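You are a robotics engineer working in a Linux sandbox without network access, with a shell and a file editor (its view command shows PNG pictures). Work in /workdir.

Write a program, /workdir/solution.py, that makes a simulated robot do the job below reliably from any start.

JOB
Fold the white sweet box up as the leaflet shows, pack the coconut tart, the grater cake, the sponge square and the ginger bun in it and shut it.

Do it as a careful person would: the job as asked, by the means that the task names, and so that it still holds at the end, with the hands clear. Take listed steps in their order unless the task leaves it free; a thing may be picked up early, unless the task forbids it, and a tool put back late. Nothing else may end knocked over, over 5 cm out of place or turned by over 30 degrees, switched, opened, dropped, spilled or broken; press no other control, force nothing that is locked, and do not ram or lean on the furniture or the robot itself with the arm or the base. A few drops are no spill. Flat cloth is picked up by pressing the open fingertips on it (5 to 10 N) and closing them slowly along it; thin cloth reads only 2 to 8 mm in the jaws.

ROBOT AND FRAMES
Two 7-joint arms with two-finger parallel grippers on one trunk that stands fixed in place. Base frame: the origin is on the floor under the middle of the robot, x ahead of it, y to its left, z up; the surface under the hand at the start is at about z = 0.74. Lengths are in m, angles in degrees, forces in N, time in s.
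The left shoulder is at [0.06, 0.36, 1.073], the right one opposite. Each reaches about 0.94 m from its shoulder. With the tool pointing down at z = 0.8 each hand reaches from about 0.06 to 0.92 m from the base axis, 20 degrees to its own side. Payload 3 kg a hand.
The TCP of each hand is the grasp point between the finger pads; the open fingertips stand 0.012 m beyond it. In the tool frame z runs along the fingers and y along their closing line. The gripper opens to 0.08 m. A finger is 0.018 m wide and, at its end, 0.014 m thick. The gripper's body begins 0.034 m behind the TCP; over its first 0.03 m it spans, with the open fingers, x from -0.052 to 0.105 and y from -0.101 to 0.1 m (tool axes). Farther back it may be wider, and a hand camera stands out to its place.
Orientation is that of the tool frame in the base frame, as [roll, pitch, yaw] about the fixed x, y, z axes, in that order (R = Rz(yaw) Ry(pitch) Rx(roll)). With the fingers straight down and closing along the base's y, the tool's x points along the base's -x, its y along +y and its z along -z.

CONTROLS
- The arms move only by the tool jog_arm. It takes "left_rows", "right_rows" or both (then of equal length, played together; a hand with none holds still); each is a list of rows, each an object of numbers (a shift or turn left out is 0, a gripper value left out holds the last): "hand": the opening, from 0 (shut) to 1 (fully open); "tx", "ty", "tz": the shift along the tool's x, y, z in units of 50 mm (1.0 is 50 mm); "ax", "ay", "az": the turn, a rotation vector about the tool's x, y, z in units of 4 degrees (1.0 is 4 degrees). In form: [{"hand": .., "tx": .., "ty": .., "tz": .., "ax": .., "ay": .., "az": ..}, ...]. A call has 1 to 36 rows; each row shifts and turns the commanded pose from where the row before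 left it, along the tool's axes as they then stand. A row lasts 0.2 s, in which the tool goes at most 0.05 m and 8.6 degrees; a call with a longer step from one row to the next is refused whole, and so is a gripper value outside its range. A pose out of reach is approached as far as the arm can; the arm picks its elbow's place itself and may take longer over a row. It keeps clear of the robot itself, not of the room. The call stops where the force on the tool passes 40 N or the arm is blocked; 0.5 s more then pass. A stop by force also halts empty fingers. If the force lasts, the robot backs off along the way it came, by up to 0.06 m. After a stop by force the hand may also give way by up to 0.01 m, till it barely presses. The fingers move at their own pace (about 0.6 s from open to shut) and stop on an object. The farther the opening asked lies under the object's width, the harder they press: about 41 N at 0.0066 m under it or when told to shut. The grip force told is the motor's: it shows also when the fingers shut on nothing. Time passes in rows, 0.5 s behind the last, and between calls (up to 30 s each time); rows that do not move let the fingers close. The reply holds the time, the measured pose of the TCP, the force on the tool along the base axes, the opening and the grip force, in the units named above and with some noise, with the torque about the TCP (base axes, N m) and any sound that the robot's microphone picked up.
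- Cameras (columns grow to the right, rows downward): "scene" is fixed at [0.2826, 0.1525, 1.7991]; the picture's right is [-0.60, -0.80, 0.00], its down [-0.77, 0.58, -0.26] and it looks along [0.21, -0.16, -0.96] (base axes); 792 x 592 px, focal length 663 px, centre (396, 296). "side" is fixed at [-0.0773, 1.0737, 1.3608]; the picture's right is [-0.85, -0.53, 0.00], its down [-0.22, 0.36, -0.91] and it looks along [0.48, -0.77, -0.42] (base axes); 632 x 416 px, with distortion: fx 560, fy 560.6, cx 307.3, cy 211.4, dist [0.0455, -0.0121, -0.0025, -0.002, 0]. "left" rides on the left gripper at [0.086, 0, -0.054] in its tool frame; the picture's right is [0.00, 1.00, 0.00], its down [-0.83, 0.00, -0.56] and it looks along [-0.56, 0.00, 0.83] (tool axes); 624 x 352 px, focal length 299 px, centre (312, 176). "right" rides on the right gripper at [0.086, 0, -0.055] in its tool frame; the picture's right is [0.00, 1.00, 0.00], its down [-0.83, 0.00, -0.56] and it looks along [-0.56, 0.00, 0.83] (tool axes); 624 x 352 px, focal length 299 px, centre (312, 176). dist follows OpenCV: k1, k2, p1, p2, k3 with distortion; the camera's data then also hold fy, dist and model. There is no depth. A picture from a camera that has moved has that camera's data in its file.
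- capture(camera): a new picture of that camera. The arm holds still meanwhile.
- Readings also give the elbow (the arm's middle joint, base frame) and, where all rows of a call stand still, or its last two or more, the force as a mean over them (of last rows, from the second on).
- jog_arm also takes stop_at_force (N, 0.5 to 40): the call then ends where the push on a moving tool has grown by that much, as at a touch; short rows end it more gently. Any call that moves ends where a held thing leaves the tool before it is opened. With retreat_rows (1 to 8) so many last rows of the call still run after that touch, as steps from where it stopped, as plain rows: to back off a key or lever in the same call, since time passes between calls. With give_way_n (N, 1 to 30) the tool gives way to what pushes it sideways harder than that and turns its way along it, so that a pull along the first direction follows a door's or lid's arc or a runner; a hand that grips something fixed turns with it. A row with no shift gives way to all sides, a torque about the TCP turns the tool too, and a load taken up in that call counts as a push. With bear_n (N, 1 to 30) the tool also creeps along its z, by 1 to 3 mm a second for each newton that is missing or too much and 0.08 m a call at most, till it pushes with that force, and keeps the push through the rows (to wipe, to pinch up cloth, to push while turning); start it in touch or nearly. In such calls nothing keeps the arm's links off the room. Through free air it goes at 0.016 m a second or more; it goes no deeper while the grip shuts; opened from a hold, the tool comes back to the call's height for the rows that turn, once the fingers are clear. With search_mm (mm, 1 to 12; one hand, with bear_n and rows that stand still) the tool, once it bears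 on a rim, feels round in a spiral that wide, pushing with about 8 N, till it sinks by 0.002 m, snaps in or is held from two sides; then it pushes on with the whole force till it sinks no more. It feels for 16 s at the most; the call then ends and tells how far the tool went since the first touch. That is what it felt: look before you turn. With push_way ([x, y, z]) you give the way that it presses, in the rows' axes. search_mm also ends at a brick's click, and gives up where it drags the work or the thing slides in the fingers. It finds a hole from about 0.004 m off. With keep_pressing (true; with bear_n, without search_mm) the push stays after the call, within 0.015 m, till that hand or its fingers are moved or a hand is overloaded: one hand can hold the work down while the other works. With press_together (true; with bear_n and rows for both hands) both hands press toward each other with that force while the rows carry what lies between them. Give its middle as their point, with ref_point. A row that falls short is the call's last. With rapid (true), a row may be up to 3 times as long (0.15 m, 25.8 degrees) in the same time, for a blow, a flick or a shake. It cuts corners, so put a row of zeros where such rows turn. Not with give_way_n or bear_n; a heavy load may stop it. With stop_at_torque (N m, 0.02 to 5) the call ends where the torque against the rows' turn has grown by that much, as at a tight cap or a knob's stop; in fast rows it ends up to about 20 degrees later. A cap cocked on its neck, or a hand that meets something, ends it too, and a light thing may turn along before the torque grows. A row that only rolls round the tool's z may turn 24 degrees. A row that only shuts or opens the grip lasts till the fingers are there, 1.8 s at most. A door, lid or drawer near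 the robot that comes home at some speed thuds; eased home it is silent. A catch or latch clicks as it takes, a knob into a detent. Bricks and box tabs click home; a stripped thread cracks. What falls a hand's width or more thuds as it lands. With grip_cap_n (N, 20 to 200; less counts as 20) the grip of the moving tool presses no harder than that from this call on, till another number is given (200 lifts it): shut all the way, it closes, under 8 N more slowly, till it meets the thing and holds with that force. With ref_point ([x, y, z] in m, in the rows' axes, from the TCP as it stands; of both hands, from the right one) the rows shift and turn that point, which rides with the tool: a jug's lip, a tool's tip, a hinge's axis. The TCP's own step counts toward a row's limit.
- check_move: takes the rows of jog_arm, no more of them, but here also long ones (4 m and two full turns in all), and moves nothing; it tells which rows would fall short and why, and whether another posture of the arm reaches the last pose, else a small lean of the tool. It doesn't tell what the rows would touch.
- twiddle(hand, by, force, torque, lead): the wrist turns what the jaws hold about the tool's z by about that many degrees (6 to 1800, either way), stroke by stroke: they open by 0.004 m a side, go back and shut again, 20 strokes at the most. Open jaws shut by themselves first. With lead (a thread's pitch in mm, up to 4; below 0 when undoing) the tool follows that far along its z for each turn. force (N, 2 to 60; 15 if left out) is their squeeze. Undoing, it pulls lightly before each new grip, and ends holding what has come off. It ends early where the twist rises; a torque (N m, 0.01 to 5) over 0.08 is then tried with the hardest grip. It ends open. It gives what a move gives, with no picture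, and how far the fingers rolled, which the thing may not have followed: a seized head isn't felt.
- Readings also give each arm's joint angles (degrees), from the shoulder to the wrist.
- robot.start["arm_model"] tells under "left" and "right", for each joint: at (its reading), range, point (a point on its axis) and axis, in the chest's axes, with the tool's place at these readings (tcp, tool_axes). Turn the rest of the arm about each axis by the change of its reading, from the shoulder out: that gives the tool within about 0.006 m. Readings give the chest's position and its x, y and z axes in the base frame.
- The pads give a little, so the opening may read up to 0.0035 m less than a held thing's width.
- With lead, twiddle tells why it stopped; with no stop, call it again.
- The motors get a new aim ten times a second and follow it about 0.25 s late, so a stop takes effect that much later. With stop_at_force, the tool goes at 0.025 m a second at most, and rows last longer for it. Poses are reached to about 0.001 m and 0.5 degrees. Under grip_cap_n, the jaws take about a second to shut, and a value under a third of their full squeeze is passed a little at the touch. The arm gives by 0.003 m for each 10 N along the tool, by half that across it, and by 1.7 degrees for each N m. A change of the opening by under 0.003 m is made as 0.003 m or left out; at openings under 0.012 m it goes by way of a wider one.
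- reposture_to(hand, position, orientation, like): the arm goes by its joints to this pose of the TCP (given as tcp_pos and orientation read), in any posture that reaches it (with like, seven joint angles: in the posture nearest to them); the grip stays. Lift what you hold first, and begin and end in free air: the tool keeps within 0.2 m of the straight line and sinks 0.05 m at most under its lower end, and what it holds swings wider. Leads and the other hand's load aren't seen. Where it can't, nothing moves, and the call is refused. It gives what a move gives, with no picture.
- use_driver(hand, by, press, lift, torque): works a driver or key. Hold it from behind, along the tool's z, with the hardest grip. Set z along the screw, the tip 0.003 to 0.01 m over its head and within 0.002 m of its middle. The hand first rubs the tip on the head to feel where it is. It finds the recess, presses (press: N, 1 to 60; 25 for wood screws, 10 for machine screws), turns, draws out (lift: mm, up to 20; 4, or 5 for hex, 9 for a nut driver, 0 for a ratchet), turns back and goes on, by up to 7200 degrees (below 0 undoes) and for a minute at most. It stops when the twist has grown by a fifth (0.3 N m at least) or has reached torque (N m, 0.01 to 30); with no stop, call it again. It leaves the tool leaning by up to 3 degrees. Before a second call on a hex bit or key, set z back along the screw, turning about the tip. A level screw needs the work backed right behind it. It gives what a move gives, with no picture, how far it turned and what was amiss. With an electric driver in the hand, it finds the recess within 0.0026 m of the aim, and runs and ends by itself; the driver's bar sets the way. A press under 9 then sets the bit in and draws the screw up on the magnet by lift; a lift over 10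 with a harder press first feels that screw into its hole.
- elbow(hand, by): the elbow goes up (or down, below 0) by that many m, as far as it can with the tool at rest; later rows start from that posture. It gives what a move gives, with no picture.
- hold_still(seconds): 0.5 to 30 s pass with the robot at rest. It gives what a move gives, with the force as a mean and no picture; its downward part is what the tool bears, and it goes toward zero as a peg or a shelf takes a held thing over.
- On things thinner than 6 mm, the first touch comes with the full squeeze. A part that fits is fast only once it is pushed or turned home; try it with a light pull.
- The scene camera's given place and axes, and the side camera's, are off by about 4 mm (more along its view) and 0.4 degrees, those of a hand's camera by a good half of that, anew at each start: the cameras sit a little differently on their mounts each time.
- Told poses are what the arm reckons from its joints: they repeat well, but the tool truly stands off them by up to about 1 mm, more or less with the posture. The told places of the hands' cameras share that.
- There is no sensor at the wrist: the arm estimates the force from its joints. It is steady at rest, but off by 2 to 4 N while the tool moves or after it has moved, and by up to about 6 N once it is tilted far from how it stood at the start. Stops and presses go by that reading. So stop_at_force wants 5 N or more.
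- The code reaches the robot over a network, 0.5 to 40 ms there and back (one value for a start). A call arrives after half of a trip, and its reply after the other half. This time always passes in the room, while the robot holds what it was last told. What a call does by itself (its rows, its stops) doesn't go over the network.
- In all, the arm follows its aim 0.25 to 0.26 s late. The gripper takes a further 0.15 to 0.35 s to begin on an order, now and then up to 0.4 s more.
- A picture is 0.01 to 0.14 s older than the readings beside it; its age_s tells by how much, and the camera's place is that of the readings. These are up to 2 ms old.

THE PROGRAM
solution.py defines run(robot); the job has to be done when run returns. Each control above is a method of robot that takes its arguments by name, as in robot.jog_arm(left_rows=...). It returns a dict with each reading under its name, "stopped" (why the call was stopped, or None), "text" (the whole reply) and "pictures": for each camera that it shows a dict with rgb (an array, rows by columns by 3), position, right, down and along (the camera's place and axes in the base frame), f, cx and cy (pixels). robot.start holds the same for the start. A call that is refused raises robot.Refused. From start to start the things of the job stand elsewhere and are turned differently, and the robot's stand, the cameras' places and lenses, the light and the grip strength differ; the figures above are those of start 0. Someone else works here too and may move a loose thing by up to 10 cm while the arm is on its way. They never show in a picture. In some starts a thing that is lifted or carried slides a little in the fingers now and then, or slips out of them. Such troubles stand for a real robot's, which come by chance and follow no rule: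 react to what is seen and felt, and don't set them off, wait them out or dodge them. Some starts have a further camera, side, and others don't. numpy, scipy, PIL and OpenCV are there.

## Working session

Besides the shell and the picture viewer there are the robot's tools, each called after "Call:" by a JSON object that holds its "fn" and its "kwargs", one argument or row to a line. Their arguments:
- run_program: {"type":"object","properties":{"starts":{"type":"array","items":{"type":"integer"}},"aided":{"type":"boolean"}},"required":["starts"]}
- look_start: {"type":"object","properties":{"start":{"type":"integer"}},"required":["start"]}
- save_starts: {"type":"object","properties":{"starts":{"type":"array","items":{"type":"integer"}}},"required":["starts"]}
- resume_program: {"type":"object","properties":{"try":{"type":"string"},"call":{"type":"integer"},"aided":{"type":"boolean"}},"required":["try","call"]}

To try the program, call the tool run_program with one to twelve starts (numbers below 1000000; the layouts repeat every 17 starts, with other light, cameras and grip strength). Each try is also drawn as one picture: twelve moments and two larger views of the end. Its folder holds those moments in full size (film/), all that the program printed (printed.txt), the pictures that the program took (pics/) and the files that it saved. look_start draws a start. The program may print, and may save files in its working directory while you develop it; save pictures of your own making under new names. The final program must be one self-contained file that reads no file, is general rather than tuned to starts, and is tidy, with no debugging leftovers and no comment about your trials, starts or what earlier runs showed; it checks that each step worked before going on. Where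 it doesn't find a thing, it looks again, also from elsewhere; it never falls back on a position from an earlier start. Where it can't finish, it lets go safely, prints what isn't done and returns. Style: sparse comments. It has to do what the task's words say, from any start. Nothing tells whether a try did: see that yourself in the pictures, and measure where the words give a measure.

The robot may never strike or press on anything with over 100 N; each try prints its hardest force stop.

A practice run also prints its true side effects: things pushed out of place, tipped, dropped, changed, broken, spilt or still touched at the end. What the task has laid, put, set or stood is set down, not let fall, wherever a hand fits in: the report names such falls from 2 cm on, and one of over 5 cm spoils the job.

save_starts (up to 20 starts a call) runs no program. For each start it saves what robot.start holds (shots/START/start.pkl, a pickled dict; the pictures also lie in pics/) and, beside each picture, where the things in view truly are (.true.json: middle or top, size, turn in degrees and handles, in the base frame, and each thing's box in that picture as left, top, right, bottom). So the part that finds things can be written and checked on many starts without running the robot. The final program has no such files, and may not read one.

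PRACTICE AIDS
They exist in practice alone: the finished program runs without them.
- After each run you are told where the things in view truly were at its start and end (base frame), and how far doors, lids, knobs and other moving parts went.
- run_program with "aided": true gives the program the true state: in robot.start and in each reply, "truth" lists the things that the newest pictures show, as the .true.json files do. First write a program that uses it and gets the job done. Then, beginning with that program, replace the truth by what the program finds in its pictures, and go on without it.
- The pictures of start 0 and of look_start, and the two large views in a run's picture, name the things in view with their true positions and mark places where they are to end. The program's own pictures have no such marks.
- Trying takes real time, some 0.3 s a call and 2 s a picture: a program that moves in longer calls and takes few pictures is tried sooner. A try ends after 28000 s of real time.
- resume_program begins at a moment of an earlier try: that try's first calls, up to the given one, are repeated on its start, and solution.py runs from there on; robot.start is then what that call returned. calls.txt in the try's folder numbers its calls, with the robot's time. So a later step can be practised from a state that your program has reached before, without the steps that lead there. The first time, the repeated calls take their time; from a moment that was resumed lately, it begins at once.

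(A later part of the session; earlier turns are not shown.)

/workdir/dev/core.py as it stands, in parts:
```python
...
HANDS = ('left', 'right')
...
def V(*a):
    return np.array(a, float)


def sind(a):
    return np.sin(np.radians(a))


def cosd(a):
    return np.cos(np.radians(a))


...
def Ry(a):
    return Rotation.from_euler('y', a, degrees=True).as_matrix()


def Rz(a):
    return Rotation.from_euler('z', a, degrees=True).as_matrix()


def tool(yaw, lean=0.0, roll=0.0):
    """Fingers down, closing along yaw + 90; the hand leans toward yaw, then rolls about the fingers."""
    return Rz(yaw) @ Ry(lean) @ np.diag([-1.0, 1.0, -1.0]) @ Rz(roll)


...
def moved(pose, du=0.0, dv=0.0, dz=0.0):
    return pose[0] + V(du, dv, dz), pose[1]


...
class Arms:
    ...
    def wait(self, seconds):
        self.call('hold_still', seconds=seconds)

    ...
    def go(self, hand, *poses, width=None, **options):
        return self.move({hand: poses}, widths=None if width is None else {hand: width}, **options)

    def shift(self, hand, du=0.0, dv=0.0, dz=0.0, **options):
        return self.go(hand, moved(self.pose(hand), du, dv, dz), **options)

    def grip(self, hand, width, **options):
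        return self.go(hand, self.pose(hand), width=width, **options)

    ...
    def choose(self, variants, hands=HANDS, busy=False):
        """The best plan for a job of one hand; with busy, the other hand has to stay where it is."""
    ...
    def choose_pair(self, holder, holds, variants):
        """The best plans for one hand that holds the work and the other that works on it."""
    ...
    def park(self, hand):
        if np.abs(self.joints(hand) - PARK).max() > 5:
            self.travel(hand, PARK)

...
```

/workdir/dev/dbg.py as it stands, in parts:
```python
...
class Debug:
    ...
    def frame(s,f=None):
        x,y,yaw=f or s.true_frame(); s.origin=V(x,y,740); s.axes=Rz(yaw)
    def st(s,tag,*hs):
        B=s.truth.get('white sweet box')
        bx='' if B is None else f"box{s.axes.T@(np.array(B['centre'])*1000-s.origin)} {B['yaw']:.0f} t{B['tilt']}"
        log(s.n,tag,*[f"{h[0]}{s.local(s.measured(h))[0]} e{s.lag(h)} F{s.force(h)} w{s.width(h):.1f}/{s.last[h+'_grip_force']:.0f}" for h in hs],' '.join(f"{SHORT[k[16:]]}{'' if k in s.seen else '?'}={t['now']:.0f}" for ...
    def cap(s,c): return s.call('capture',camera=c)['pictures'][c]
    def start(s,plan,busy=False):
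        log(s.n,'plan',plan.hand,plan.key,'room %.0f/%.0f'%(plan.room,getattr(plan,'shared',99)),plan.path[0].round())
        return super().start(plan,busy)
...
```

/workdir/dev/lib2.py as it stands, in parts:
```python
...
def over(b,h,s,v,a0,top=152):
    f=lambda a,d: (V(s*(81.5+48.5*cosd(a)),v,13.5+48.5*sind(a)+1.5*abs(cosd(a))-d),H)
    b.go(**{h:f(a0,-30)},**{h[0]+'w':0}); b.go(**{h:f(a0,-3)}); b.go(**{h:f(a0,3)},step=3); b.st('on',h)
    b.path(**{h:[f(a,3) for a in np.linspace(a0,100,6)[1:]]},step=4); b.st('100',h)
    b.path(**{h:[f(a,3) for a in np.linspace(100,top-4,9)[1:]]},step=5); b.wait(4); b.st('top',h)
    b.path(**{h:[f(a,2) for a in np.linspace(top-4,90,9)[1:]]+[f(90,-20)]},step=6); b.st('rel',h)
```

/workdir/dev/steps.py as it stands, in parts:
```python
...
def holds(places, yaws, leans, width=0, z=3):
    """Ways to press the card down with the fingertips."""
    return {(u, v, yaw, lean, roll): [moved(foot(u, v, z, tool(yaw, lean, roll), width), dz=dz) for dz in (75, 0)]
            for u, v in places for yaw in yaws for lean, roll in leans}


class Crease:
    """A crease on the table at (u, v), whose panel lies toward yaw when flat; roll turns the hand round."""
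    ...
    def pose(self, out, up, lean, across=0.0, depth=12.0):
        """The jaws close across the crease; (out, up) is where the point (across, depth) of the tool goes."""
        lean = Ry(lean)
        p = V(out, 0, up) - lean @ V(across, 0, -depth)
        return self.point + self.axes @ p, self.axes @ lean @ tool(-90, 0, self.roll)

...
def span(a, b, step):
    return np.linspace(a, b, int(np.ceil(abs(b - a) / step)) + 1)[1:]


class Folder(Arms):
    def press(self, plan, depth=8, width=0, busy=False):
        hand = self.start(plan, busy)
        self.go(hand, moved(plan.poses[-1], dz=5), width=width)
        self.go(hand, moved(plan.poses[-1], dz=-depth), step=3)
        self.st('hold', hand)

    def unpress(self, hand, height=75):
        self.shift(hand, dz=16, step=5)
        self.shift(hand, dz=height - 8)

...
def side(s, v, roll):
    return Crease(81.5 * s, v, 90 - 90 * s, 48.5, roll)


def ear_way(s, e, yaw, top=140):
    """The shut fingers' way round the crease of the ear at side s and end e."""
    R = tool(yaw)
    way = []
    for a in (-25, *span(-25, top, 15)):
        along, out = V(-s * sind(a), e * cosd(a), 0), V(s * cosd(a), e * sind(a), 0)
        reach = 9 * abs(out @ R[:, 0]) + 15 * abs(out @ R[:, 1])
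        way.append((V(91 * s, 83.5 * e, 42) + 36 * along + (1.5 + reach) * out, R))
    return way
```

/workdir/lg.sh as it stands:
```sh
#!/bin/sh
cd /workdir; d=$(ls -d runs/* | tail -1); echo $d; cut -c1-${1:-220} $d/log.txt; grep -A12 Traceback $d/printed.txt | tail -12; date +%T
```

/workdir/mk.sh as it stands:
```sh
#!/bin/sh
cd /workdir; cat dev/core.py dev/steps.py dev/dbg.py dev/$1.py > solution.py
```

Call:
{"fn": "resume_program", "kwargs": {
  "try": "037_start3",
  "call": 58,
  "aided": true
}}

```text
start 3: the program ran to its end; ended at 184 s after 49 calls; force stops 0; side effects: none; picture: runs/038_start3/film.png
truly, at the start (base frame, m): white sweet box middle [0.5, 0.208, 0.741], turned -7.0 degrees; coconut tart middle [0.635, -0.133, 0.762], turned 162.0 degrees; white sweet box inside top [0.501, 0.21, 0.743], turned -7.0 degrees; grater cake middle [0.609, -0.211, 0.762], turned 166.0 degrees; sponge square middle [0.583, -0.288, 0.762], turned 157.0 degrees; ginger bun middle [0.557, -0.366, 0.762], turned 162.0 degrees; cooling board middle [0.596, -0.249, 0.746], turned 162.0 degrees; white sweet box right side middle [0.606, 0.195, 0.741], turned to 0.0 degrees (shut 90.0, open 0.0); white sweet box right back ear middle [0.62, 0.304, 0.741], turned to 0.0 degrees (shut 90.0, open 0.0); white sweet box right front ear middle [0.592, 0.083, 0.741], turned to -0.0 degrees (shut 90.0, open 0.0); leaflet middle [0.872, 0.054, 0.873], turned -83.0 degrees; white sweet box back wall middle [0.514, 0.318, 0.741], turned to -0.0 degrees (shut 90.0, open 0.0); white sweet box front wall middle [0.486, 0.098, 0.741], turned to -0.0 degrees (shut 90.0, open 0.0); white sweet box wall top middle [0.483, 0.07, 0.741], turned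 to -0.0 degrees (shut 90.0, open 0.0); white sweet box right lid wing middle [0.623, 0.415, 0.741], turned to 0.0 degrees (shut 90.0, open 0.0); white sweet box inner wall middle [0.48, 0.043, 0.741], turned to 0.0 degrees (shut 90.0, open 0.0)
truly, at the end (base frame, m): white sweet box middle [0.498, 0.21, 0.742], turned -6.0 degrees; coconut tart middle [0.635, -0.133, 0.762], turned 162.0 degrees; white sweet box inside top [0.498, 0.212, 0.743], turned -6.0 degrees; grater cake middle [0.609, -0.211, 0.762], turned 166.0 degrees; sponge square middle [0.583, -0.288, 0.762], turned 157.0 degrees; ginger bun middle [0.557, -0.366, 0.762], turned 162.0 degrees; white sweet box left front ear middle [0.424, 0.128, 0.775], turned to 77.4 degrees (shut 90.0, open 0.0); white sweet box back wall middle [0.51, 0.321, 0.742], turned to -0.1 degrees (shut 90.0, open 0.0); white sweet box right back ear middle [0.573, 0.287, 0.775], turned to 85.7 degrees (shut 90.0, open 0.0); white sweet box left back ear middle [0.442, 0.302, 0.775], turned to 85.7 degrees (shut 90.0, open 0.0); white sweet box front wall middle [0.486, 0.099, 0.742], turned to 0.1 degrees (shut 90.0, open 0.0); white sweet box wall top middle [0.483, 0.072, 0.742], turned to -0.1 degrees (shut 90.0, open 0.0); white sweet box inner wall middle [0.48, 0.044, 0.742], turned to 0.1 degrees (shut 90.0, open 0.0); white sweet box left side middle [0.407, 0.22, 0.764], turned to 67.2 degrees (shut 90.0, open 0.0); white sweet box lid middle [0.522, 0.426, 0.741], turned to 0.1 degrees (shut 90.0, open 0.0); white sweet box right front ear middle [0.553, 0.114, 0.775], turned to 78.3 degrees (shut 90.0, open 0.0)
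truly, parts that move: white sweet box right side turns from 90 (shut) to 0 (open) degrees: 0 at the start, 0 to 123.8 on the way, 66.5 at the end; white sweet box right back ear turns from 90 (shut) to 0 (open) degrees: 0 at the start, 0 to 151 on the way, 85.7 at the end; white sweet box right front ear turns from 90 (shut) to 0 (open) degrees: -0 at the start, -0 to 140.3 on the way, 78.3 at the end; white sweet box back wall turns from 90 (shut) to 0 (open) degrees: -0 at the start, -0.7 to 4.1 on the way, -0.1 at the end; white sweet box front wall turns from 90 (shut) to 0 (open) degrees: -0 at the start, -1.5 to 1.1 on the way, 0.1 at the end; white sweet box wall top turns from 90 (shut) to 0 (open) degrees: -0 at the start, -0.1 to 0.3 on the way, -0.1 at the end; white sweet box right lid wing turns from 90 (shut) to 0 (open) degrees: 0 at the start, 0 to 0.9 on the way, 0.8 at the end; white sweet box inner wall turns from 90 (shut) to 0 (open) degrees: 0 at the start, 0 to 0.9 on the way, 0.1 at the end
```

```bash
cd /workdir && ./lg.sh 210
```

```text
runs/038_start3
1 repost left 110.1 [-40.2  -5.    5.  124.9   0.7  55.1 -35.5] [-35.  -5.   0. 125.   0.  55. -35.]
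1 plan right (0, -174, -90, 10, 0) room 50/41 [  -8.   38.   47.  124.  -43.   28. -194.]
4 hold r[  -0.4 -176.1   16.3] e[-0.4  0.   8.9] F[-2.1 -4.8 22.7] w70.0/0 LS=71 RS=70 box[0. 0. 2.] -6 t0
4 plan left -90 room 41/41 [-39.  35.  45. 120. -38.  40. -65.]
8 ear l[ 86.1 124.2  42.4] e[0.2 0.4 0.4] F[ 2.9 -0.1  0.8] w0.0/34 r[  -0.4 -175.9   16.3] e[-0.4  0.2  8.9] F[-1.6 -4.4 22.7] w70.0/0 LS?=71 RS=91 RB=15 box[0. 0. 2.] -6 t0
9 ear l[53.7 93.3 42.6] e[-0.4  1.2  0.6] F[1.8 3.3 2.4] w0.0/34 r[  -0.4 -175.7   16.3] e[-0.4  0.4  8.9] F[-1.1 -3.1 21.6] w70.0/0 LS?=71 RS=90 RB=95 box[-1.1  0.9  1. ] -6 t0
10 ear l[53.1 68.2 42.9] e[-0.3  0.2  0.9] F[0.6 4.3 1.6] w0.0/34 r[  -0.4 -175.7   16.3] e[-0.4  0.4  8.9] F[-1.5 -3.7 22.1] w70.0/0 LS=70 RS=86 RB=151 box[-1.1  0.9  1. ] -6 t0
11 held l[53.1 68.2 42.9] e[-0.3  0.2  0.9] F[0.5 4.1 2.3] w0.0/34 LS=70 RS=86 RB=151 box[-1.1  0.9  1. ] -6 t0
13 rel LS?=70 RS=68 RB=86 box[-1.1  0.9  1. ] -6 t0
16 ear l[-86.2 123.9  41.8] e[-0.3  0.  -0.2] F[-1.6 -1.7  3.2] w0.0/34 r[   0.1 -175.4   16.1] e[0.1 0.7 8.7] F[-2.1 -4.2 24. ] w70.0/0 LS=92 LB=17 FW=-2 RS?=68 RB?=86 box[-0.1  1.   2. ] -6 t0
17 ear l[-53.7  92.2  42.1] e[0.4 0.1 0.1] F[-0.5  4.3  2.8] w0.0/34 r[   0.2 -175.2   16.1] e[0.2 0.9 8.7] F[-2.2 -1.9 23.1] w70.0/0 LS=92 LB=100 RS?=68 RB=86 box[0.9 1.1 2. ] -6 t0
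18 ear l[-53.3  68.5  42.7] e[0.1 0.5 0.7] F[0.9 3.  5.1] w0.0/34 r[   0.3 -175.3   16.1] e[0.3 0.8 8.7] F[-1.4 -1.1 22.5] w70.0/0 LS=88 LB=151 RS=68 RB=86 box[0.9 1.1 1. ] -6 t0
19 held l[-53.3  68.5  42.7] e[0.1 0.5 0.7] F[1.2 2.3 4.3] w0.0/34 LS=88 LB=151 RS=68 RB=86 box[0.9 1.1 1. ] -6 t0
21 rel LS=69 LB=86 RS?=68 RB=86 box[0.9 1.1 1. ] -6 t0
25 plan left (0, 126, 90, 18, 180) room 47/47 [ -54.   21.   50.  145.    5.   26. -106.]
28 hold l[  0.2 129.7  16.7] e[ 0.2 -0.   8.5] F[-6.7 -3.4 28.2] w70.0/0 LS=69 LB=86 RS=68 RB=86 box[0. 0. 1.] -6 t0
28 plan right 90 room 78/47 [ 37.  44.   3.  87.  -3.  48. -43.]
33 ear l[  0.5 129.9  16.7] e[0.5 0.2 8.5] F[-5.9 -3.7 27.7] w70.0/0 r[  86.  -123.9   42.5] e[ 0.1 -0.   0.5] F[4.8 2.2 1. ] w0.0/34 LS?=69 LB=86 RS=91 RB=86 RF=16 box[0. 0. 2.] -6 t0
34 ear l[  0.5 129.9  16.7] e[0.5 0.2 8.5] F[-6.3 -3.5 28.3] w70.0/0 r[ 54.3 -93.4  42.2] e[ 0.2 -1.3  0.2] F[ 2.6 -1.4 -0.7] w0.0/34 LS?=69 LB=86 RS=90 RB=86 RF=93 box[0. 0. 2.] -6 t0
35 ear l[  0.6 129.9  16.7] e[0.6 0.2 8.5] F[-6.7 -1.6 28.8] w70.0/0 r[ 53.3 -68.   42.2] e[-0.2  0.   0.2] F[ 0.3 -1.6  1.5] w0.0/34 LS?=69 LB=86 RS=74 RB=86 RF=140 box[0. 0. 1.] -6 t0
36 held r[ 53.7 -68.2  42.5] e[ 0.2 -0.2  0.5] F[ 0.1 -1.2  1.7] w0.0/34 LS?=69 LB=86 RS=72 RB=86 RF=139 box[0. 0. 1.] -6 t0
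38 rel LS?=69 LB=86 RS=66 RB=86 RF=78 box[0. 0. 2.] -6 t0
41 ear l[  0.5 129.8  16.7] e[0.5 0.1 8.5] F[-6.5 -1.2 28.6] w70.0/0 r[ -85.9 -124.2   42.2] e[-0.  -0.4  0.2] F[-1.6  2.   2.6] w0.0/34 LS=92 LB=86 LF=17 RS?=66 RB=86 RF?=78 box[0. 0. 2.] -6 t0
42 ear l[  0.6 129.9  16.7] e[0.6 0.2 8.5] F[-6.  -1.3 28.4] w70.0/0 r[-54.  -92.6  42. ] e[ 0.1 -0.5  0. ] F[ 0.4 -4.3  0.3] w0.0/34 LS=91 LB=86 LF=94 RS?=66 RB=86 RF=78 box[0. 0. 2.] -6 t0
43 ear l[  0.6 129.9  16.7] e[0.6 0.2 8.5] F[-6.  -1.5 28.5] w70.0/0 r[-53.7 -68.1  42.2] e[-0.2 -0.2  0.2] F[ 1.5 -1.1 -0.9] w0.0/34 LS=72 LB=86 LF=138 RS?=66 RB=86 RF=78 box[0. 0. 1.] -6 t0
44 held r[-53.6 -68.4  42.3] e[-0.1 -0.4  0.3] F[ 1.8 -0.7 -0.8] w0.0/34 LS=72 LB=86 LF=138 RS?=66 RB=86 RF=78 box[0. 0. 2.] -6 t0
46 rel LS=67 LB=86 LF=78 RS?=66 RB=86 RF?=78 box[0. 0. 2.] -6 t0
07:04:48
```

```bash
cd /workdir && tail -5 runs/038_start3/calls.txt | cut -c1-100; cat > dev/t23.py <<'E'
def setup(b):
    b.frame(); b.fixtures=[(V(872,54,873)+Rz(7)@V(-11,0,-9),Rz(7)@Ry(26.8),V(20,210,150))]
    b.clutter=[(b.origin,b.axes,V(130,340,60))]
def main(b):
    setup(b)
    hs=holds([(0,126)],(90,),((18,180),(25,0)),70)
    F=lambda r: Crease(0,-86.5,-90,101.5,r)
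    ws={r:[moved(c.pad(0,-6),dz=75),c.pad(0,7),c.pose(20,90,0),c.pose(-15,40,0)] for r in (0,180) for c in [F(r)]}
    hold,work=b.choose_pair('left',hs,ws)
    b.press(hold,7,70); h=b.start(work,True); c=F(work.key)
    b.go(h,moved(c.pad(0,-6),dz=5),width=60); b.go(h,c.pad(0,-6,1),step=2); b.go(h,c.pad(0,7,1),step=3); b.st('sq',*HANDS)
    pad=lambda a,r: c.pose(r*cosd(a),r*sind(a)-2.5,3,30)
    for part in ((3,6,9),(13,17,21),(27,33,40),(48,56,64),(72,80,88)):
        b.go(h,*[pad(a,np.interp(a,(0,30,88),(94.5,94,82))) for a in part],step=8); b.st(f'lift{part[-1]}',h)
    b.cap('side')
    for p in ((-15,72),(-30,60)):
        b.go(h,c.pose(*p,3,30),step=8); b.st(f'push{p}',h)
    b.wait(3); b.cap('side')
    b.go(h,c.pose(-10,75,3,30),c.pose(25,85,3,30),c.pose(50,85,3,30),c.pose(50,120,3,30),step=15); b.st('rel',h)
    b.cap('side')
E
./mk.sh t23
```

```text
103 180.8 s jog_arm
104 181.7 s jog_arm
105 181.7 s capture
106 183.1 s jog_arm
107 184.1 s jog_arm
```

Call:
{"fn": "resume_program", "kwargs": {
  "try": "038_start3",
  "call": 107,
  "aided": true
}}

```text
start 3: the program ran to its end; ended at 210 s after 19 calls; force stops 0; side effects: sweet box back is still touched; picture: runs/039_start3/film.png
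truly, at the start (base frame, m): white sweet box middle [0.5, 0.208, 0.741], turned -7.0 degrees; coconut tart middle [0.635, -0.133, 0.762], turned 162.0 degrees; white sweet box inside top [0.501, 0.21, 0.743], turned -7.0 degrees; grater cake middle [0.609, -0.211, 0.762], turned 166.0 degrees; sponge square middle [0.583, -0.288, 0.762], turned 157.0 degrees; ginger bun middle [0.557, -0.366, 0.762], turned 162.0 degrees; cooling board middle [0.596, -0.249, 0.746], turned 162.0 degrees; white sweet box right side middle [0.606, 0.195, 0.741], turned to 0.0 degrees (shut 90.0, open 0.0); white sweet box right back ear middle [0.62, 0.304, 0.741], turned to 0.0 degrees (shut 90.0, open 0.0); white sweet box right front ear middle [0.592, 0.083, 0.741], turned to -0.0 degrees (shut 90.0, open 0.0); leaflet middle [0.872, 0.054, 0.873], turned -83.0 degrees; white sweet box back wall middle [0.514, 0.318, 0.741], turned to -0.0 degrees (shut 90.0, open 0.0); white sweet box front wall middle [0.486, 0.098, 0.741], turned to -0.0 degrees (shut 90.0, open 0.0); white sweet box wall top middle [0.483, 0.07, 0.741], turned to -0.0 degrees (shut 90.0, open 0.0); white sweet box right lid wing middle [0.623, 0.415, 0.741], turned to 0.0 degrees (shut 90.0, open 0.0); white sweet box inner wall middle [0.48, 0.043, 0.741], turned to 0.0 degrees (shut 90.0, open 0.0)
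truly, at the end (base frame, m): white sweet box middle [0.5, 0.213, 0.742], turned -6.0 degrees; coconut tart middle [0.635, -0.133, 0.762], turned 162.0 degrees; white sweet box inside top [0.5, 0.215, 0.743], turned -6.0 degrees; grater cake middle [0.609, -0.211, 0.762], turned 166.0 degrees; sponge square middle [0.583, -0.288, 0.762], turned 157.0 degrees; ginger bun middle [0.557, -0.366, 0.762], turned 162.0 degrees; white sweet box back wall middle [0.512, 0.324, 0.741], turned to 0.1 degrees (shut 90.0, open 0.0); white sweet box left back ear middle [0.444, 0.305, 0.775], turned to 85.7 degrees (shut 90.0, open 0.0); white sweet box right back ear middle [0.575, 0.291, 0.775], turned to 85.7 degrees (shut 90.0, open 0.0); white sweet box lid middle [0.524, 0.429, 0.742], turned to 0.3 degrees (shut 90.0, open 0.0); white sweet box left front ear middle [0.425, 0.131, 0.776], turned to 77.3 degrees (shut 90.0, open 0.0); white sweet box right front ear middle [0.554, 0.117, 0.776], turned to 78.2 degrees (shut 90.0, open 0.0); white sweet box right lid wing middle [0.619, 0.422, 0.742], turned to 0.8 degrees (shut 90.0, open 0.0); white sweet box left lid wing middle [0.429, 0.443, 0.742], turned to 1.2 degrees (shut 90.0, open 0.0); white sweet box front wall middle [0.487, 0.102, 0.742], turned to -0.7 degrees (shut 90.0, open 0.0); white sweet box wall top middle [0.484, 0.075, 0.742], turned to 7.6 degrees (shut 90.0, open 0.0)
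truly, parts that move: white sweet box right side turns from 90 (shut) to 0 (open) degrees: 0 at the start, 0 to 91 on the way, 66.5 at the end; white sweet box right back ear turns from 90 (shut) to 0 (open) degrees: 0 at the start, 0 to 151 on the way, 85.7 at the end; white sweet box right front ear turns from 90 (shut) to 0 (open) degrees: -0 at the start, -0 to 140.3 on the way, 78.2 at the end; white sweet box back wall turns from 90 (shut) to 0 (open) degrees: -0 at the start, -0.4 to 0.4 on the way, 0.1 at the end; white sweet box front wall turns from 90 (shut) to 0 (open) degrees: -0 at the start, -1.5 to 5.5 on the way, -0.7 at the end; white sweet box wall top turns from 90 (shut) to 0 (open) degrees: -0 at the start, -0.1 to 13.2 on the way, 7.6 at the end; white sweet box right lid wing turns from 90 (shut) to 0 (open) degrees: 0 at the start, 0 to 0.9 on the way, 0.8 at the end; white sweet box inner wall turns from 90 (shut) to 0 (open) degrees: 0 at the start, -1.6 to 12.7 on the way, -1.6 at the end
```

```bash
cd /workdir && ./lg.sh 210
```

```text
runs/039_start3
0 plan left (0, 126, 90, 18, 180) room 47/46 [ -55.   21.   51.  145.    4.   26. -105.]
3 hold l[  0.  129.2  16.7] e[ 0.  -0.5  6.5] F[-5.  -3.1 23.3] w69.6/0 LF=77 RB=86 LB=86 LS=67 RF=78 box[0. 0. 1.] -6 t0
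3 plan right 0 room 49/46 [  41.   27.    3.  121.    1.   29. -132.]
7 sq l[  0.9 130.5  16.8] e[0.9 0.8 6.6] F[-2.4  0.1 21.3] w69.6/0 r[   1.3 -157.4   13.8] e[ 1.3 -5.7  1.2] F[  0.4 -14.8   8.9] w61.1/6 LF=77 RB=86 LB=86 LS?=67 RF=78 box[0.8 2.1 1. ] -6 t0
8 lift9 r[   1.1 -155.2   25.4] e[ 1.1 -4.8 -1.9] F[ 2.1 -9.4 -0.5] w61.1/6 LF=77 RB=86 LB=86 FW=3 WT=4 IW=3 LS?=67 RF=78 box[0.7 3.1 1. ] -6 t0
9 lift21 r[   1.  -148.7   45.5] e[ 1.  -3.7 -0.8] F[ 0.4 -8.7  1. ] w61.1/4 LF=77 RB=86 LB=86 FW=6 WT=13 IW=13 LS?=67 RF=78 box[0.7 3.1 1. ] -6 t0
10 lift40 r[  -0.4 -127.2   71. ] e[-0.4  0.4 -0.6] F[ 3.1 -0.6 -0.5] w59.7/0 LF=77 RB=86 LB=86 WT=8 IW=-2 LS?=67 RF=78 box[0.7 3.1 2. ] -6 t0
11 lift64 r[ -0.  -94.9  90.2] e[-0.   0.4 -0.5] F[ 1.7 -0.  -2.2] w59.7/0 LF=77 RB=86 LB=86 WT=8 IW=-2 LS?=67 RF=78 box[0.7 3.1 2. ] -6 t0
12 lift88 r[ -0.2 -59.5  94.2] e[-0.2  0.6 -0.3] F[ 1.8  2.2 -0.9] w59.7/0 LF=77 RB=86 LB=86 WT=8 IW?=-2 LS=67 RF=78 RS=66 box[0.7 3.1 2. ] -6 t0
14 push(-15, 72) r[  0.4 -41.5  87.2] e[0.4 0.7 0.1] F[2.1 0.7 0.8] w59.7/0 LF=77 RB=86 LB=86 WT=8 IW?=-2 LS=67 RF=78 RS=66 box[0.7 3.1 2. ] -6 t0
15 push(-30, 60) r[  0.4 -26.8  75.3] e[0.4 0.4 0.2] F[ 2.  -0.8  2.2] w59.7/0 LF=77 RB=86 LB=86 WT=8 IW?=-2 LS=67 RF=78 RS=66 box[0.7 3.1 2. ] -6 t0
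18 rel r[  -0.4 -107.6  135. ] e[-0.4 -0.4 -0.1] F[ 2.   1.3 -0.2] w59.7/0 LF=77 RB=86 LB=86 WT=8 IW?=-2 LS?=67 RF=78 RS?=66 box[1.7 3.2 2. ] -6 t0
07:06:47
```

```bash
cd /workdir && cat > dev/t23.py <<'E'
def setup(b):
    b.frame(); b.fixtures=[(V(872,54,873)+Rz(7)@V(-11,0,-9),Rz(7)@Ry(26.8),V(20,210,150))]
    b.clutter=[(b.origin,b.axes,V(130,340,60))]
def main(b):
    setup(b); h='right'; c=Crease(0,-86.5,-90,101.5,0)
    b.go(h,moved(c.pad(0,-6),dz=100)); 
    b.go(h,moved(c.pad(0,-6),dz=5),width=60); b.go(h,c.pad(0,-6,1),step=2); b.go(h,c.pad(0,5,1),step=3); b.st('sq',*HANDS)
    pad=lambda a,r: c.pose(r*cosd(a),r*sind(a)-2.5,3,30)
    for part in ((3,6,9),(13,17,21),(27,33,40),(48,56,64),(72,80,88)):
        b.go(h,*[pad(a,np.interp(a,(0,30,88),(96,94,82))) for a in part],step=8); b.st(f'lift{part[-1]}',h)
    b.cap('side')
    for p in ((-15,72),(-30,60)):
        b.go(h,c.pose(*p,3,30),step=8); b.st(f'push{p}',h)
    b.wait(3); b.cap('side')
    b.go(h,c.pose(-10,75,3,30),c.pose(25,85,3,30),c.pose(50,85,3,30),c.pose(50,120,3,30),step=15); b.st('rel',h)
    b.cap('side')
E
./mk.sh t23
```

```text
(no output)
```

Call:
{"fn": "resume_program", "kwargs": {
  "try": "039_start3",
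  "call": 126,
  "aided": true
}}

```text
start 3: the program ran to its end; ended at 231 s after 16 calls; force stops 0; side effects: sweet box back is still touched; picture: runs/040_start3/film.png
truly, at the start (base frame, m): white sweet box middle [0.5, 0.208, 0.741], turned -7.0 degrees; coconut tart middle [0.635, -0.133, 0.762], turned 162.0 degrees; white sweet box inside top [0.501, 0.21, 0.743], turned -7.0 degrees; grater cake middle [0.609, -0.211, 0.762], turned 166.0 degrees; sponge square middle [0.583, -0.288, 0.762], turned 157.0 degrees; ginger bun middle [0.557, -0.366, 0.762], turned 162.0 degrees; cooling board middle [0.596, -0.249, 0.746], turned 162.0 degrees; white sweet box right side middle [0.606, 0.195, 0.741], turned to 0.0 degrees (shut 90.0, open 0.0); white sweet box right back ear middle [0.62, 0.304, 0.741], turned to 0.0 degrees (shut 90.0, open 0.0); white sweet box right front ear middle [0.592, 0.083, 0.741], turned to -0.0 degrees (shut 90.0, open 0.0); leaflet middle [0.872, 0.054, 0.873], turned -83.0 degrees; white sweet box back wall middle [0.514, 0.318, 0.741], turned to -0.0 degrees (shut 90.0, open 0.0); white sweet box front wall middle [0.486, 0.098, 0.741], turned to -0.0 degrees (shut 90.0, open 0.0); white sweet box wall top middle [0.483, 0.07, 0.741], turned to -0.0 degrees (shut 90.0, open 0.0); white sweet box right lid wing middle [0.623, 0.415, 0.741], turned to 0.0 degrees (shut 90.0, open 0.0); white sweet box inner wall middle [0.48, 0.043, 0.741], turned to 0.0 degrees (shut 90.0, open 0.0)
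truly, at the end (base frame, m): white sweet box middle [0.5, 0.213, 0.741], turned -6.0 degrees; coconut tart middle [0.635, -0.133, 0.762], turned 162.0 degrees; white sweet box inside top [0.5, 0.215, 0.743], turned -6.0 degrees; grater cake middle [0.609, -0.211, 0.762], turned 166.0 degrees; sponge square middle [0.583, -0.288, 0.762], turned 157.0 degrees; ginger bun middle [0.557, -0.366, 0.762], turned 162.0 degrees; white sweet box back wall middle [0.512, 0.324, 0.741], turned to -0.1 degrees (shut 90.0, open 0.0); white sweet box inner wall middle [0.485, 0.086, 0.804], turned to 1.5 degrees (shut 90.0, open 0.0); white sweet box right back ear middle [0.572, 0.291, 0.774], turned to 85.6 degrees (shut 90.0, open 0.0); white sweet box left back ear middle [0.446, 0.305, 0.774], turned to 85.7 degrees (shut 90.0, open 0.0); white sweet box lid middle [0.524, 0.429, 0.742], turned to 0.3 degrees (shut 90.0, open 0.0); white sweet box wall top middle [0.486, 0.089, 0.777], turned to 40.4 degrees (shut 90.0, open 0.0); white sweet box front wall middle [0.488, 0.108, 0.757], turned to 40.2 degrees (shut 90.0, open 0.0); white sweet box right front ear middle [0.552, 0.118, 0.774], turned to 78.3 degrees (shut 90.0, open 0.0); white sweet box left front ear middle [0.428, 0.131, 0.774], turned to 77.4 degrees (shut 90.0, open 0.0); white sweet box right lid wing middle [0.62, 0.422, 0.742], turned to 0.8 degrees (shut 90.0, open 0.0)
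truly, parts that move: white sweet box right side turns from 90 (shut) to 0 (open) degrees: 0 at the start, 0 to 70.8 on the way, 70.8 at the end; white sweet box right back ear turns from 90 (shut) to 0 (open) degrees: 0 at the start, 0 to 85.7 on the way, 85.6 at the end; white sweet box right front ear turns from 90 (shut) to 0 (open) degrees: -0 at the start, -0 to 109.9 on the way, 78.3 at the end; white sweet box back wall turns from 90 (shut) to 0 (open) degrees: -0 at the start, -0.1 to 0.1 on the way, -0.1 at the end; white sweet box front wall turns from 90 (shut) to 0 (open) degrees: -0 at the start, -0.8 to 76 on the way, 40.2 at the end; white sweet box wall top turns from 90 (shut) to 0 (open) degrees: -0 at the start, -0.1 to 73.1 on the way, 40.4 at the end; white sweet box right lid wing turns from 90 (shut) to 0 (open) degrees: 0 at the start, 0 to 0.8 on the way, 0.8 at the end; white sweet box inner wall turns from 90 (shut) to 0 (open) degrees: 0 at the start, -1.6 to 13.2 on the way, 1.5 at the end
```

```bash
cd /workdir && ./lg.sh 210
```

```text
runs/040_start3
4 sq l[ -0.2 128.8  16.9] e[0.1 0.  0.1] F[-1.1  3.7 19.4] w70.0/0 r[   1.2 -158.4   13.8] e[ 1.2 -4.7  1.2] F[  0.4 -13.9   7.8] w61.1/6 LB=86 RB=86 LF=77 RF=78 WT=8 box[0. 0. 2.] -6 t0
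5 lift9 r[   1.5 -155.7   26.9] e[ 1.5 -4.3 -0.6] F[ 0.2 -9.5  2.4] w61.1/5 LB=86 RB=86 LF=77 RF=78 WT=16 IW=5 box[0. 0. 1.] -6 t0
6 lift21 r[   1.3 -147.2   46.7] e[ 1.3 -1.7  0.2] F[ 2.5 -5.5  2. ] w60.4/3 LB=86 RB=86 LF=77 RF=78 FW=5 WT=25 IW=10 box[0. 0. 1.] -6 t0
7 lift40 r[   1.  -128.9   72. ] e[ 1.  -1.3  0.4] F[ 3.1 -1.9 -1.1] w60.1/2 LB=86 RB=86 LF=77 RF=78 FW=18 WT=33 IW=13 box[0. 0. 2.] -6 t0
8 lift64 r[  1.1 -96.1  91.1] e[ 1.1 -0.8  0.4] F[ 2.2 -3.1  0.8] w60.1/2 LB=86 RB=86 LF=77 RF=78 FW=35 WT=48 IW=12 box[0. 0. 1.] -6 t0
9 lift88 r[  0.6 -60.8  94.8] e[ 0.6 -0.8  0.3] F[2.8 0.  2.5] w60.1/2 LB=86 RB=86 LF=77 RF=78 FW=53 WT=60 IW=12 RS=66 box[0. 0. 1.] -6 t0
11 push(-15, 72) r[  0.5 -42.   88.3] e[0.5 0.2 1.2] F[ 1.7 -1.7  1.8] w60.1/1 LB=86 RB=86 LF=86 RF=86 FW=63 WT=70 IW=12 RS=67 box[0. 0. 1.] -6 t0
12 push(-30, 60) r[  0.5 -24.7  80.8] e[0.5 2.5 5.7] F[ 0.9  2.7 11.1] w59.4/0 LB=86 RB=86 LF=108 RF=109 FW=76 WT=72 IW=12 RS=70 box[0. 0. 1.] -6 t0
15 rel r[   0.  -107.3  135.2] e[ 0.  -0.1  0.1] F[ 1.8  3.  -1.8] w59.7/0 LB=86 RB=86 LF=77 RF=78 FW=40 WT=40 IW=2 RS?=71 box[0. 0. 1.] -6 t0
07:08:22
```

```bash
cd /workdir && ls runs/040_start3/pics runs/040_start3/film | head -30; python - <<'E'
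from PIL import Image
import glob
fs=sorted(glob.glob('/workdir/runs/040_start3/pics/*side.png'))[-3:]
ims=[Image.open(f) for f in fs]; print(ims[0].size)
W=Image.new('RGB',(ims[0].width*len(ims),ims[0].height))
for i,m in enumerate(ims): W.paste(m,(i*m.width,0))
W.save('/tmp/a.png')
E
```

```text
runs/040_start3/film:
00_183s.png
01_183s.png
02_193s.png
03_193s.png
04_204s.png
05_204s.png
06_216s.png
07_216s.png
08_228s.png
09_228s.png
10_231s.png
11_231s.png

runs/040_start3/pics:
159_side.json
159_side.png
170_side.json
170_side.png
175_side.json
175_side.png
177_side.json
177_side.png
(632, 416)
```

View /tmp/a.png

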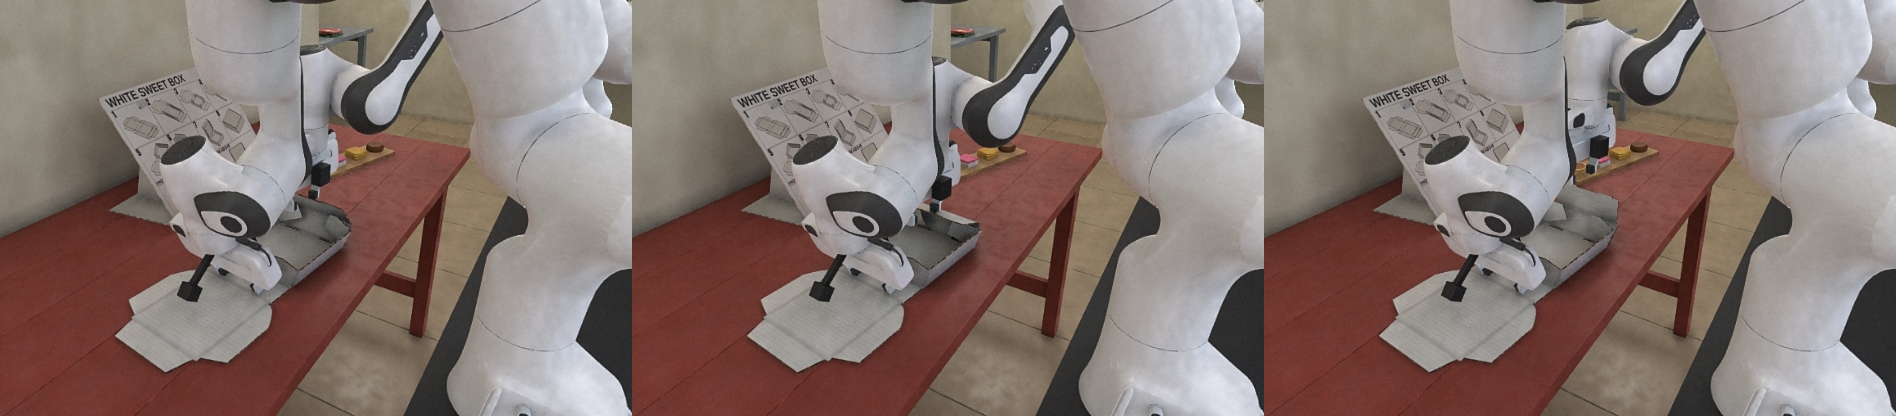

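```bash
cd /workdir && python - <<'E'
s=open('dev/steps.py').read()
s=s.replace("V(91 * s, 83.5 * e, 42)","V(84 * s, 83.5 * e, 36)")
s+='''

def side_way(s, v, yaw, top=155):
    """The shut fingers' way that pushes side s over."""
    R = tool(yaw)
    reach = 9 * abs(R[0, 0]) + 14 * abs(R[0, 1])
    way = [(V(s * (81.5 + 39 * cosd(a) + 1.5 * sind(a) + reach), v, 13.5 + 39 * sind(a) - 1.5 * cosd(a)), R)
           for a in span(80, top, 10)]
    return [moved(way[0], 28 * s, 0, -5)] + way
'''
open('dev/steps.py','w').write(s)
E
cat > dev/t24.py <<'E'
def setup(b):
    b.frame(); b.fixtures=[(V(872,54,873)+Rz(7)@V(-11,0,-9),Rz(7)@Ry(26.8),V(20,210,150))]
    b.clutter=[(b.origin,b.axes,V(130,340,60))]
def ears(b,e):
    holder='right' if e>0 else 'left'
    hs=holds([(0,-174)],(-90,),((10,0),(5,180)),70) if e>0 else holds([(0,126)],(90,),((18,180),(25,0)),70)
    ws={y:[moved(w[0],dz=60),w[0],w[5],w[-1],x[0],x[5],x[-1]]+([side_way(s,10,y)[k] for s in (1,-1) for k in (0,-1)] if e>0 else []) for y in (90,-90,0,180) for w,x in [(ear_way(1,e,y),ear_way(-1,e,y))]}
    hold,work=b.choose_pair(holder,hs,ws)
    b.park(work.hand); b.press(hold,8,70); h=b.start(work,True)
    if e>0:
      for s in (1,-1):
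        w=side_way(s,10,work.key)
        b.go(h,moved(w[0],dz=45),width=0); b.go(h,w[0]); b.go(h,*w[1:5],step=10); b.st('side',*HANDS); b.go(h,*w[5:],step=10)
        b.wait(4); b.st('held',*HANDS); b.go(h,*w[-2:0:-1],moved(w[1],8*s),step=15); b.shift(h,dz=45); b.st('rel')
    for s in (1,-1):
        w=ear_way(s,e,work.key)
        b.go(h,moved(w[0],dz=45),width=0); b.go(h,w[0])
        b.go(h,*w[1:],step=14)
        b.wait(3); b.st('held',h)
        b.go(h,*w[-2:6:-1],step=20); b.shift(h,dz=45); b.st('rel')
    if e>0: b.unpress(holder); b.frame()
    return hold
def front(b):
    F=lambda r: Crease(0,-86.5,-90,101.5,r)
    ws={r:[moved(c.pad(0,-6),dz=75),c.pad(0,7),c.pose(20,90,0),c.pose(-15,40,0)] for r in (0,180) for c in [F(r)]}
    work=b.choose(ws,('right',),True); h=b.start(work,True); c=F(work.key)
    pad=lambda a,r: c.pose(r*cosd(a),r*sind(a)-2.5,3,30)
    b.go(h,moved(c.pad(0,-6),dz=5),width=60); b.go(h,c.pad(0,-6,1),step=2); b.go(h,c.pad(0,7,1),step=3)
    b.go(h,*[pad(a,94.5) for a in span(0,20,3)],step=8); b.st('first',h)
    b.go(h,pad(14,100),pad(7,104),pad(4,108),step=8); b.go(h,c.pad(0,-6,1),step=2); b.st('rel'); b.go(h,c.pad(0,5,1),step=3)
    b.go(h,*[pad(a,np.interp(a,(0,30,88),(96,94,82))) for a in span(0,88,6)],c.pose(-15,72,3,30),step=10); b.st('second',h)
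    b.wait(2); b.go(h,c.pose(10,80,3,30),c.pose(50,80,3,30),c.pose(60,110,3,30),step=20); b.st('rel',h)
    B=lambda v,z: c.pose(-86.5-v,z-1.5,0,-26)
    b.go(h,B(-165,110),width=52); b.go(h,B(-165,66)); b.st('behind',h)
    for p in ((-100,68),(-75,64),(-62,56),(-59,46),(-60,36),(-62,28)):
        b.go(h,B(*p),step=8); b.st(f'roll{p}',h)
    b.cap('side'); b.cap('right')
    b.go(h,c.pose(-2,26.5,0),width=0,step=1.5); b.st('pinch',*HANDS); b.wait(2)
    b.cap('side'); b.grip(h,30); b.st('open'); b.shift(h,dz=70); b.unpress('left'); b.st('rel'); b.cap('side')
def main(b):
    setup(b); ears(b,1); ears(b,-1); front(b)
E
./mk.sh t24
```

```text
(no output)
```

Call:
{"fn": "resume_program", "kwargs": {
  "try": "037_start3",
  "call": 58,
  "aided": true
}}

```text
start 3: the program ran to its end; ended at 152 s after 23 calls; force stops 1, the hardest at 40 N; side effects: sweet box inner is still touched; sweet box right back ear is still touched; picture: runs/041_start3/film.png
truly, at the start (base frame, m): white sweet box middle [0.5, 0.208, 0.741], turned -7.0 degrees; coconut tart middle [0.635, -0.133, 0.762], turned 162.0 degrees; white sweet box inside top [0.501, 0.21, 0.743], turned -7.0 degrees; grater cake middle [0.609, -0.211, 0.762], turned 166.0 degrees; sponge square middle [0.583, -0.288, 0.762], turned 157.0 degrees; ginger bun middle [0.557, -0.366, 0.762], turned 162.0 degrees; cooling board middle [0.596, -0.249, 0.746], turned 162.0 degrees; white sweet box right side middle [0.606, 0.195, 0.741], turned to 0.0 degrees (shut 90.0, open 0.0); white sweet box right back ear middle [0.62, 0.304, 0.741], turned to 0.0 degrees (shut 90.0, open 0.0); white sweet box right front ear middle [0.592, 0.083, 0.741], turned to -0.0 degrees (shut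 90.0, open 0.0); leaflet middle [0.872, 0.054, 0.873], turned -83.0 degrees; white sweet box back wall middle [0.514, 0.318, 0.741], turned to -0.0 degrees (shut 90.0, open 0.0); white sweet box front wall middle [0.486, 0.098, 0.741], turned to -0.0 degrees (shut 90.0, open 0.0); white sweet box wall top middle [0.483, 0.07, 0.741], turned to -0.0 degrees (shut 90.0, open 0.0); white sweet box right lid wing middle [0.623, 0.415, 0.741], turned to 0.0 degrees (shut 90.0, open 0.0); white sweet box inner wall middle [0.48, 0.043, 0.741], turned to 0.0 degrees (shut 90.0, open 0.0)
truly, at the end (base frame, m): white sweet box middle [0.477, 0.198, 0.742], turned -2.0 degrees; coconut tart middle [0.635, -0.133, 0.762], turned 162.0 degrees; white sweet box inside top [0.477, 0.2, 0.743], turned -2.0 degrees; grater cake middle [0.609, -0.211, 0.762], turned 166.0 degrees; white sweet box inner wall middle [0.471, 0.032, 0.742], turned to 0.2 degrees (shut 90.0, open 0.0); white sweet box right back ear middle [0.542, 0.299, 0.766], turned to 45.3 degrees (shut 90.0, open 0.0); white sweet box wall top middle [0.472, 0.059, 0.742], turned to -0.2 degrees (shut 90.0, open 0.0); white sweet box front wall middle [0.473, 0.087, 0.742], turned to 0.1 degrees (shut 90.0, open 0.0); white sweet box back wall middle [0.481, 0.309, 0.742], turned to -0.3 degrees (shut 90.0, open 0.0); white sweet box right front ear middle [0.557, 0.083, 0.766], turned to -4.9 degrees (shut 90.0, open 0.0); white sweet box left front ear middle [0.385, 0.089, 0.765], turned to -7.6 degrees (shut 90.0, open 0.0); white sweet box right side middle [0.558, 0.195, 0.766], turned to 89.9 degrees (shut 90.0, open 0.0); white sweet box right lid wing middle [0.58, 0.415, 0.742], turned to 0.8 degrees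 (shut 90.0, open 0.0); white sweet box lid middle [0.484, 0.415, 0.741], turned to 0.3 degrees (shut 90.0, open 0.0); white sweet box left back ear middle [0.393, 0.312, 0.766], turned to -7.8 degrees (shut 90.0, open 0.0); white sweet box left side middle [0.393, 0.201, 0.766], turned to 84.0 degrees (shut 90.0, open 0.0)
truly, parts that move: white sweet box right side turns from 90 (shut) to 0 (open) degrees: 0 at the start, 0 to 144.8 on the way, 89.9 at the end; white sweet box right back ear turns from 90 (shut) to 0 (open) degrees: 0 at the start, -19 to 45.3 on the way, 45.3 at the end; white sweet box right front ear turns from 90 (shut) to 0 (open) degrees: -0 at the start, -18.7 to -0 on the way, -4.9 at the end; white sweet box back wall turns from 90 (shut) to 0 (open) degrees: -0 at the start, -0.3 to 0.1 on the way, -0.3 at the end; white sweet box front wall turns from 90 (shut) to 0 (open) degrees: -0 at the start, -0.2 to 0.2 on the way, 0.1 at the end; white sweet box wall top turns from 90 (shut) to 0 (open) degrees: -0 at the start, -0.2 to -0 on the way, -0.2 at the end; white sweet box right lid wing turns from 90 (shut) to 0 (open) degrees: 0 at the start, 0 to 0.9 on the way, 0.8 at the end; white sweet box inner wall turns from 90 (shut) to 0 (open) degrees: 0 at the start, 0 to 0.2 on the way, 0.2 at the end
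```

```bash
cd /workdir && ./lg.sh 200
```

```text
runs/041_start3
1 repost left 110.5 [-40.2  -5.    5.  124.9   0.7  55.1 -35.5] [-35.  -5.   0. 125.   0.  55. -35.]
1 plan right (0, -174, -90, 5, 180) room 51/41 [ 20.  28.  22. 124. -14.  27. -32.]
5 hold r[   0.7 -175.1   15.5] e[ 0.7 -0.   7.8] F[ 0.3 -2.6 19.5] w70.0/0 LS=71 RS=70 box[0. 0. 2.] -6 t0
5 plan left -90 room 41/41 [-32.  31.  37. 122. -32.  37. -69.]
9 side l[79.1 10.3 50. ] e[0.3 0.3 1.2] F[ 6.4 -1.4  2.2] w0.0/34 r[   0.7 -174.8   15.5] e[0.7 0.2 7.8] F[ 0.6 -2.4 19.2] w70.0/1 LS=71 RS=114 box[0. 0. 1.] -6 t0
11 held l[62.2 10.5 36.3] e[1.4 0.5 5. ] F[ 7.2  0.8 10.1] w0.0/34 r[   0.7 -174.8   15.5] e[0.7 0.2 7.8] F[ 0.9 -1.9 19.2] w70.0/0 LS=71 RS=145 RB=-19 RF=-19 box[-1.  -0.1  1. ] -6 t0
13 rel LS=71 RS=84 RB=-5 RF=-5 box[-1.  -0.1  1. ] -6 t0
16 side l[-79.9  10.6  49.6] e[-1.1  0.6  0.8] F[-2.5  1.2  0.8] w0.0/34 r[   0.9 -174.2   15.6] e[0.9 0.8 7.9] F[ 0.1  0.2 19.7] w70.0/0 LS=114 RS=84 RB=-5 RF=-5 box[0.9 1.1 1. ] -6 t0
18 held l[-61.6  10.4  35.2] e[-0.8  0.4  3.9] F[-1.1  2.4 11.9] w0.0/34 r[   1.  -174.2   15.5] e[1.  0.8 7.8] F[ 0.8  0.4 18.9] w70.0/1 LS=146 LB=-23 LF=-23 RS=84 RB=-5 RF=-5 box[0.9 1.1 1. ] -7 t0
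20 rel LS=84 LB=-8 LF=-8 RS=84 RB=-5 RF=-5 box[0.9 1.1 2. ] -7 t0
23 jog_arm TEXT [] STOP stopped in row 9 (right hand): the force on the tool passed its limit at 40 N (the readings are from after the stop); the commanded pose is now the measured one
TROUBLE stopped in row 9 (right hand): the force on the tool passed its limit at 40 N (the readings are from after the stop); the commanded pose is now the measured one
23 halt l[ 50.7 106.   39. ] e[0. 0. 0.] F[0.3 0.8 1.1] w0.0/34 r[   1.7 -174.6   15.9] e[1.7 0.4 8.2] F[1.1 1.1 4.6] w70.0/0 LS?=84 LB?=-8 LF=-8 RS=90 RB=45 RF=-5 box[-18.7 -13.1   2. ] -2 t0
07:10:35
```

```bash
cd /workdir && sed -i 's/V(84 \* s, 83.5 \* e, 36)/V(83 * s, 83.5 * e, 24)/' dev/steps.py && cat > dev/t25.py <<'E'
E
sed -e 's/for y in (90,-90,0,180)/for y in (0,180)/' -e 's/b.go(h,\*w\[1:\],step=14)/b.go(h,*w[1:5],step=14); b.st("e",h); b.go(h,*w[5:8],step=14); b.st("e",h); b.go(h,*w[8:],step=14)/' -e 's/((10,0),(5,180))/((10,0),)/' dev/t24.py > dev/t25.py; ./mk.sh t25
```

```text
(no output)
```

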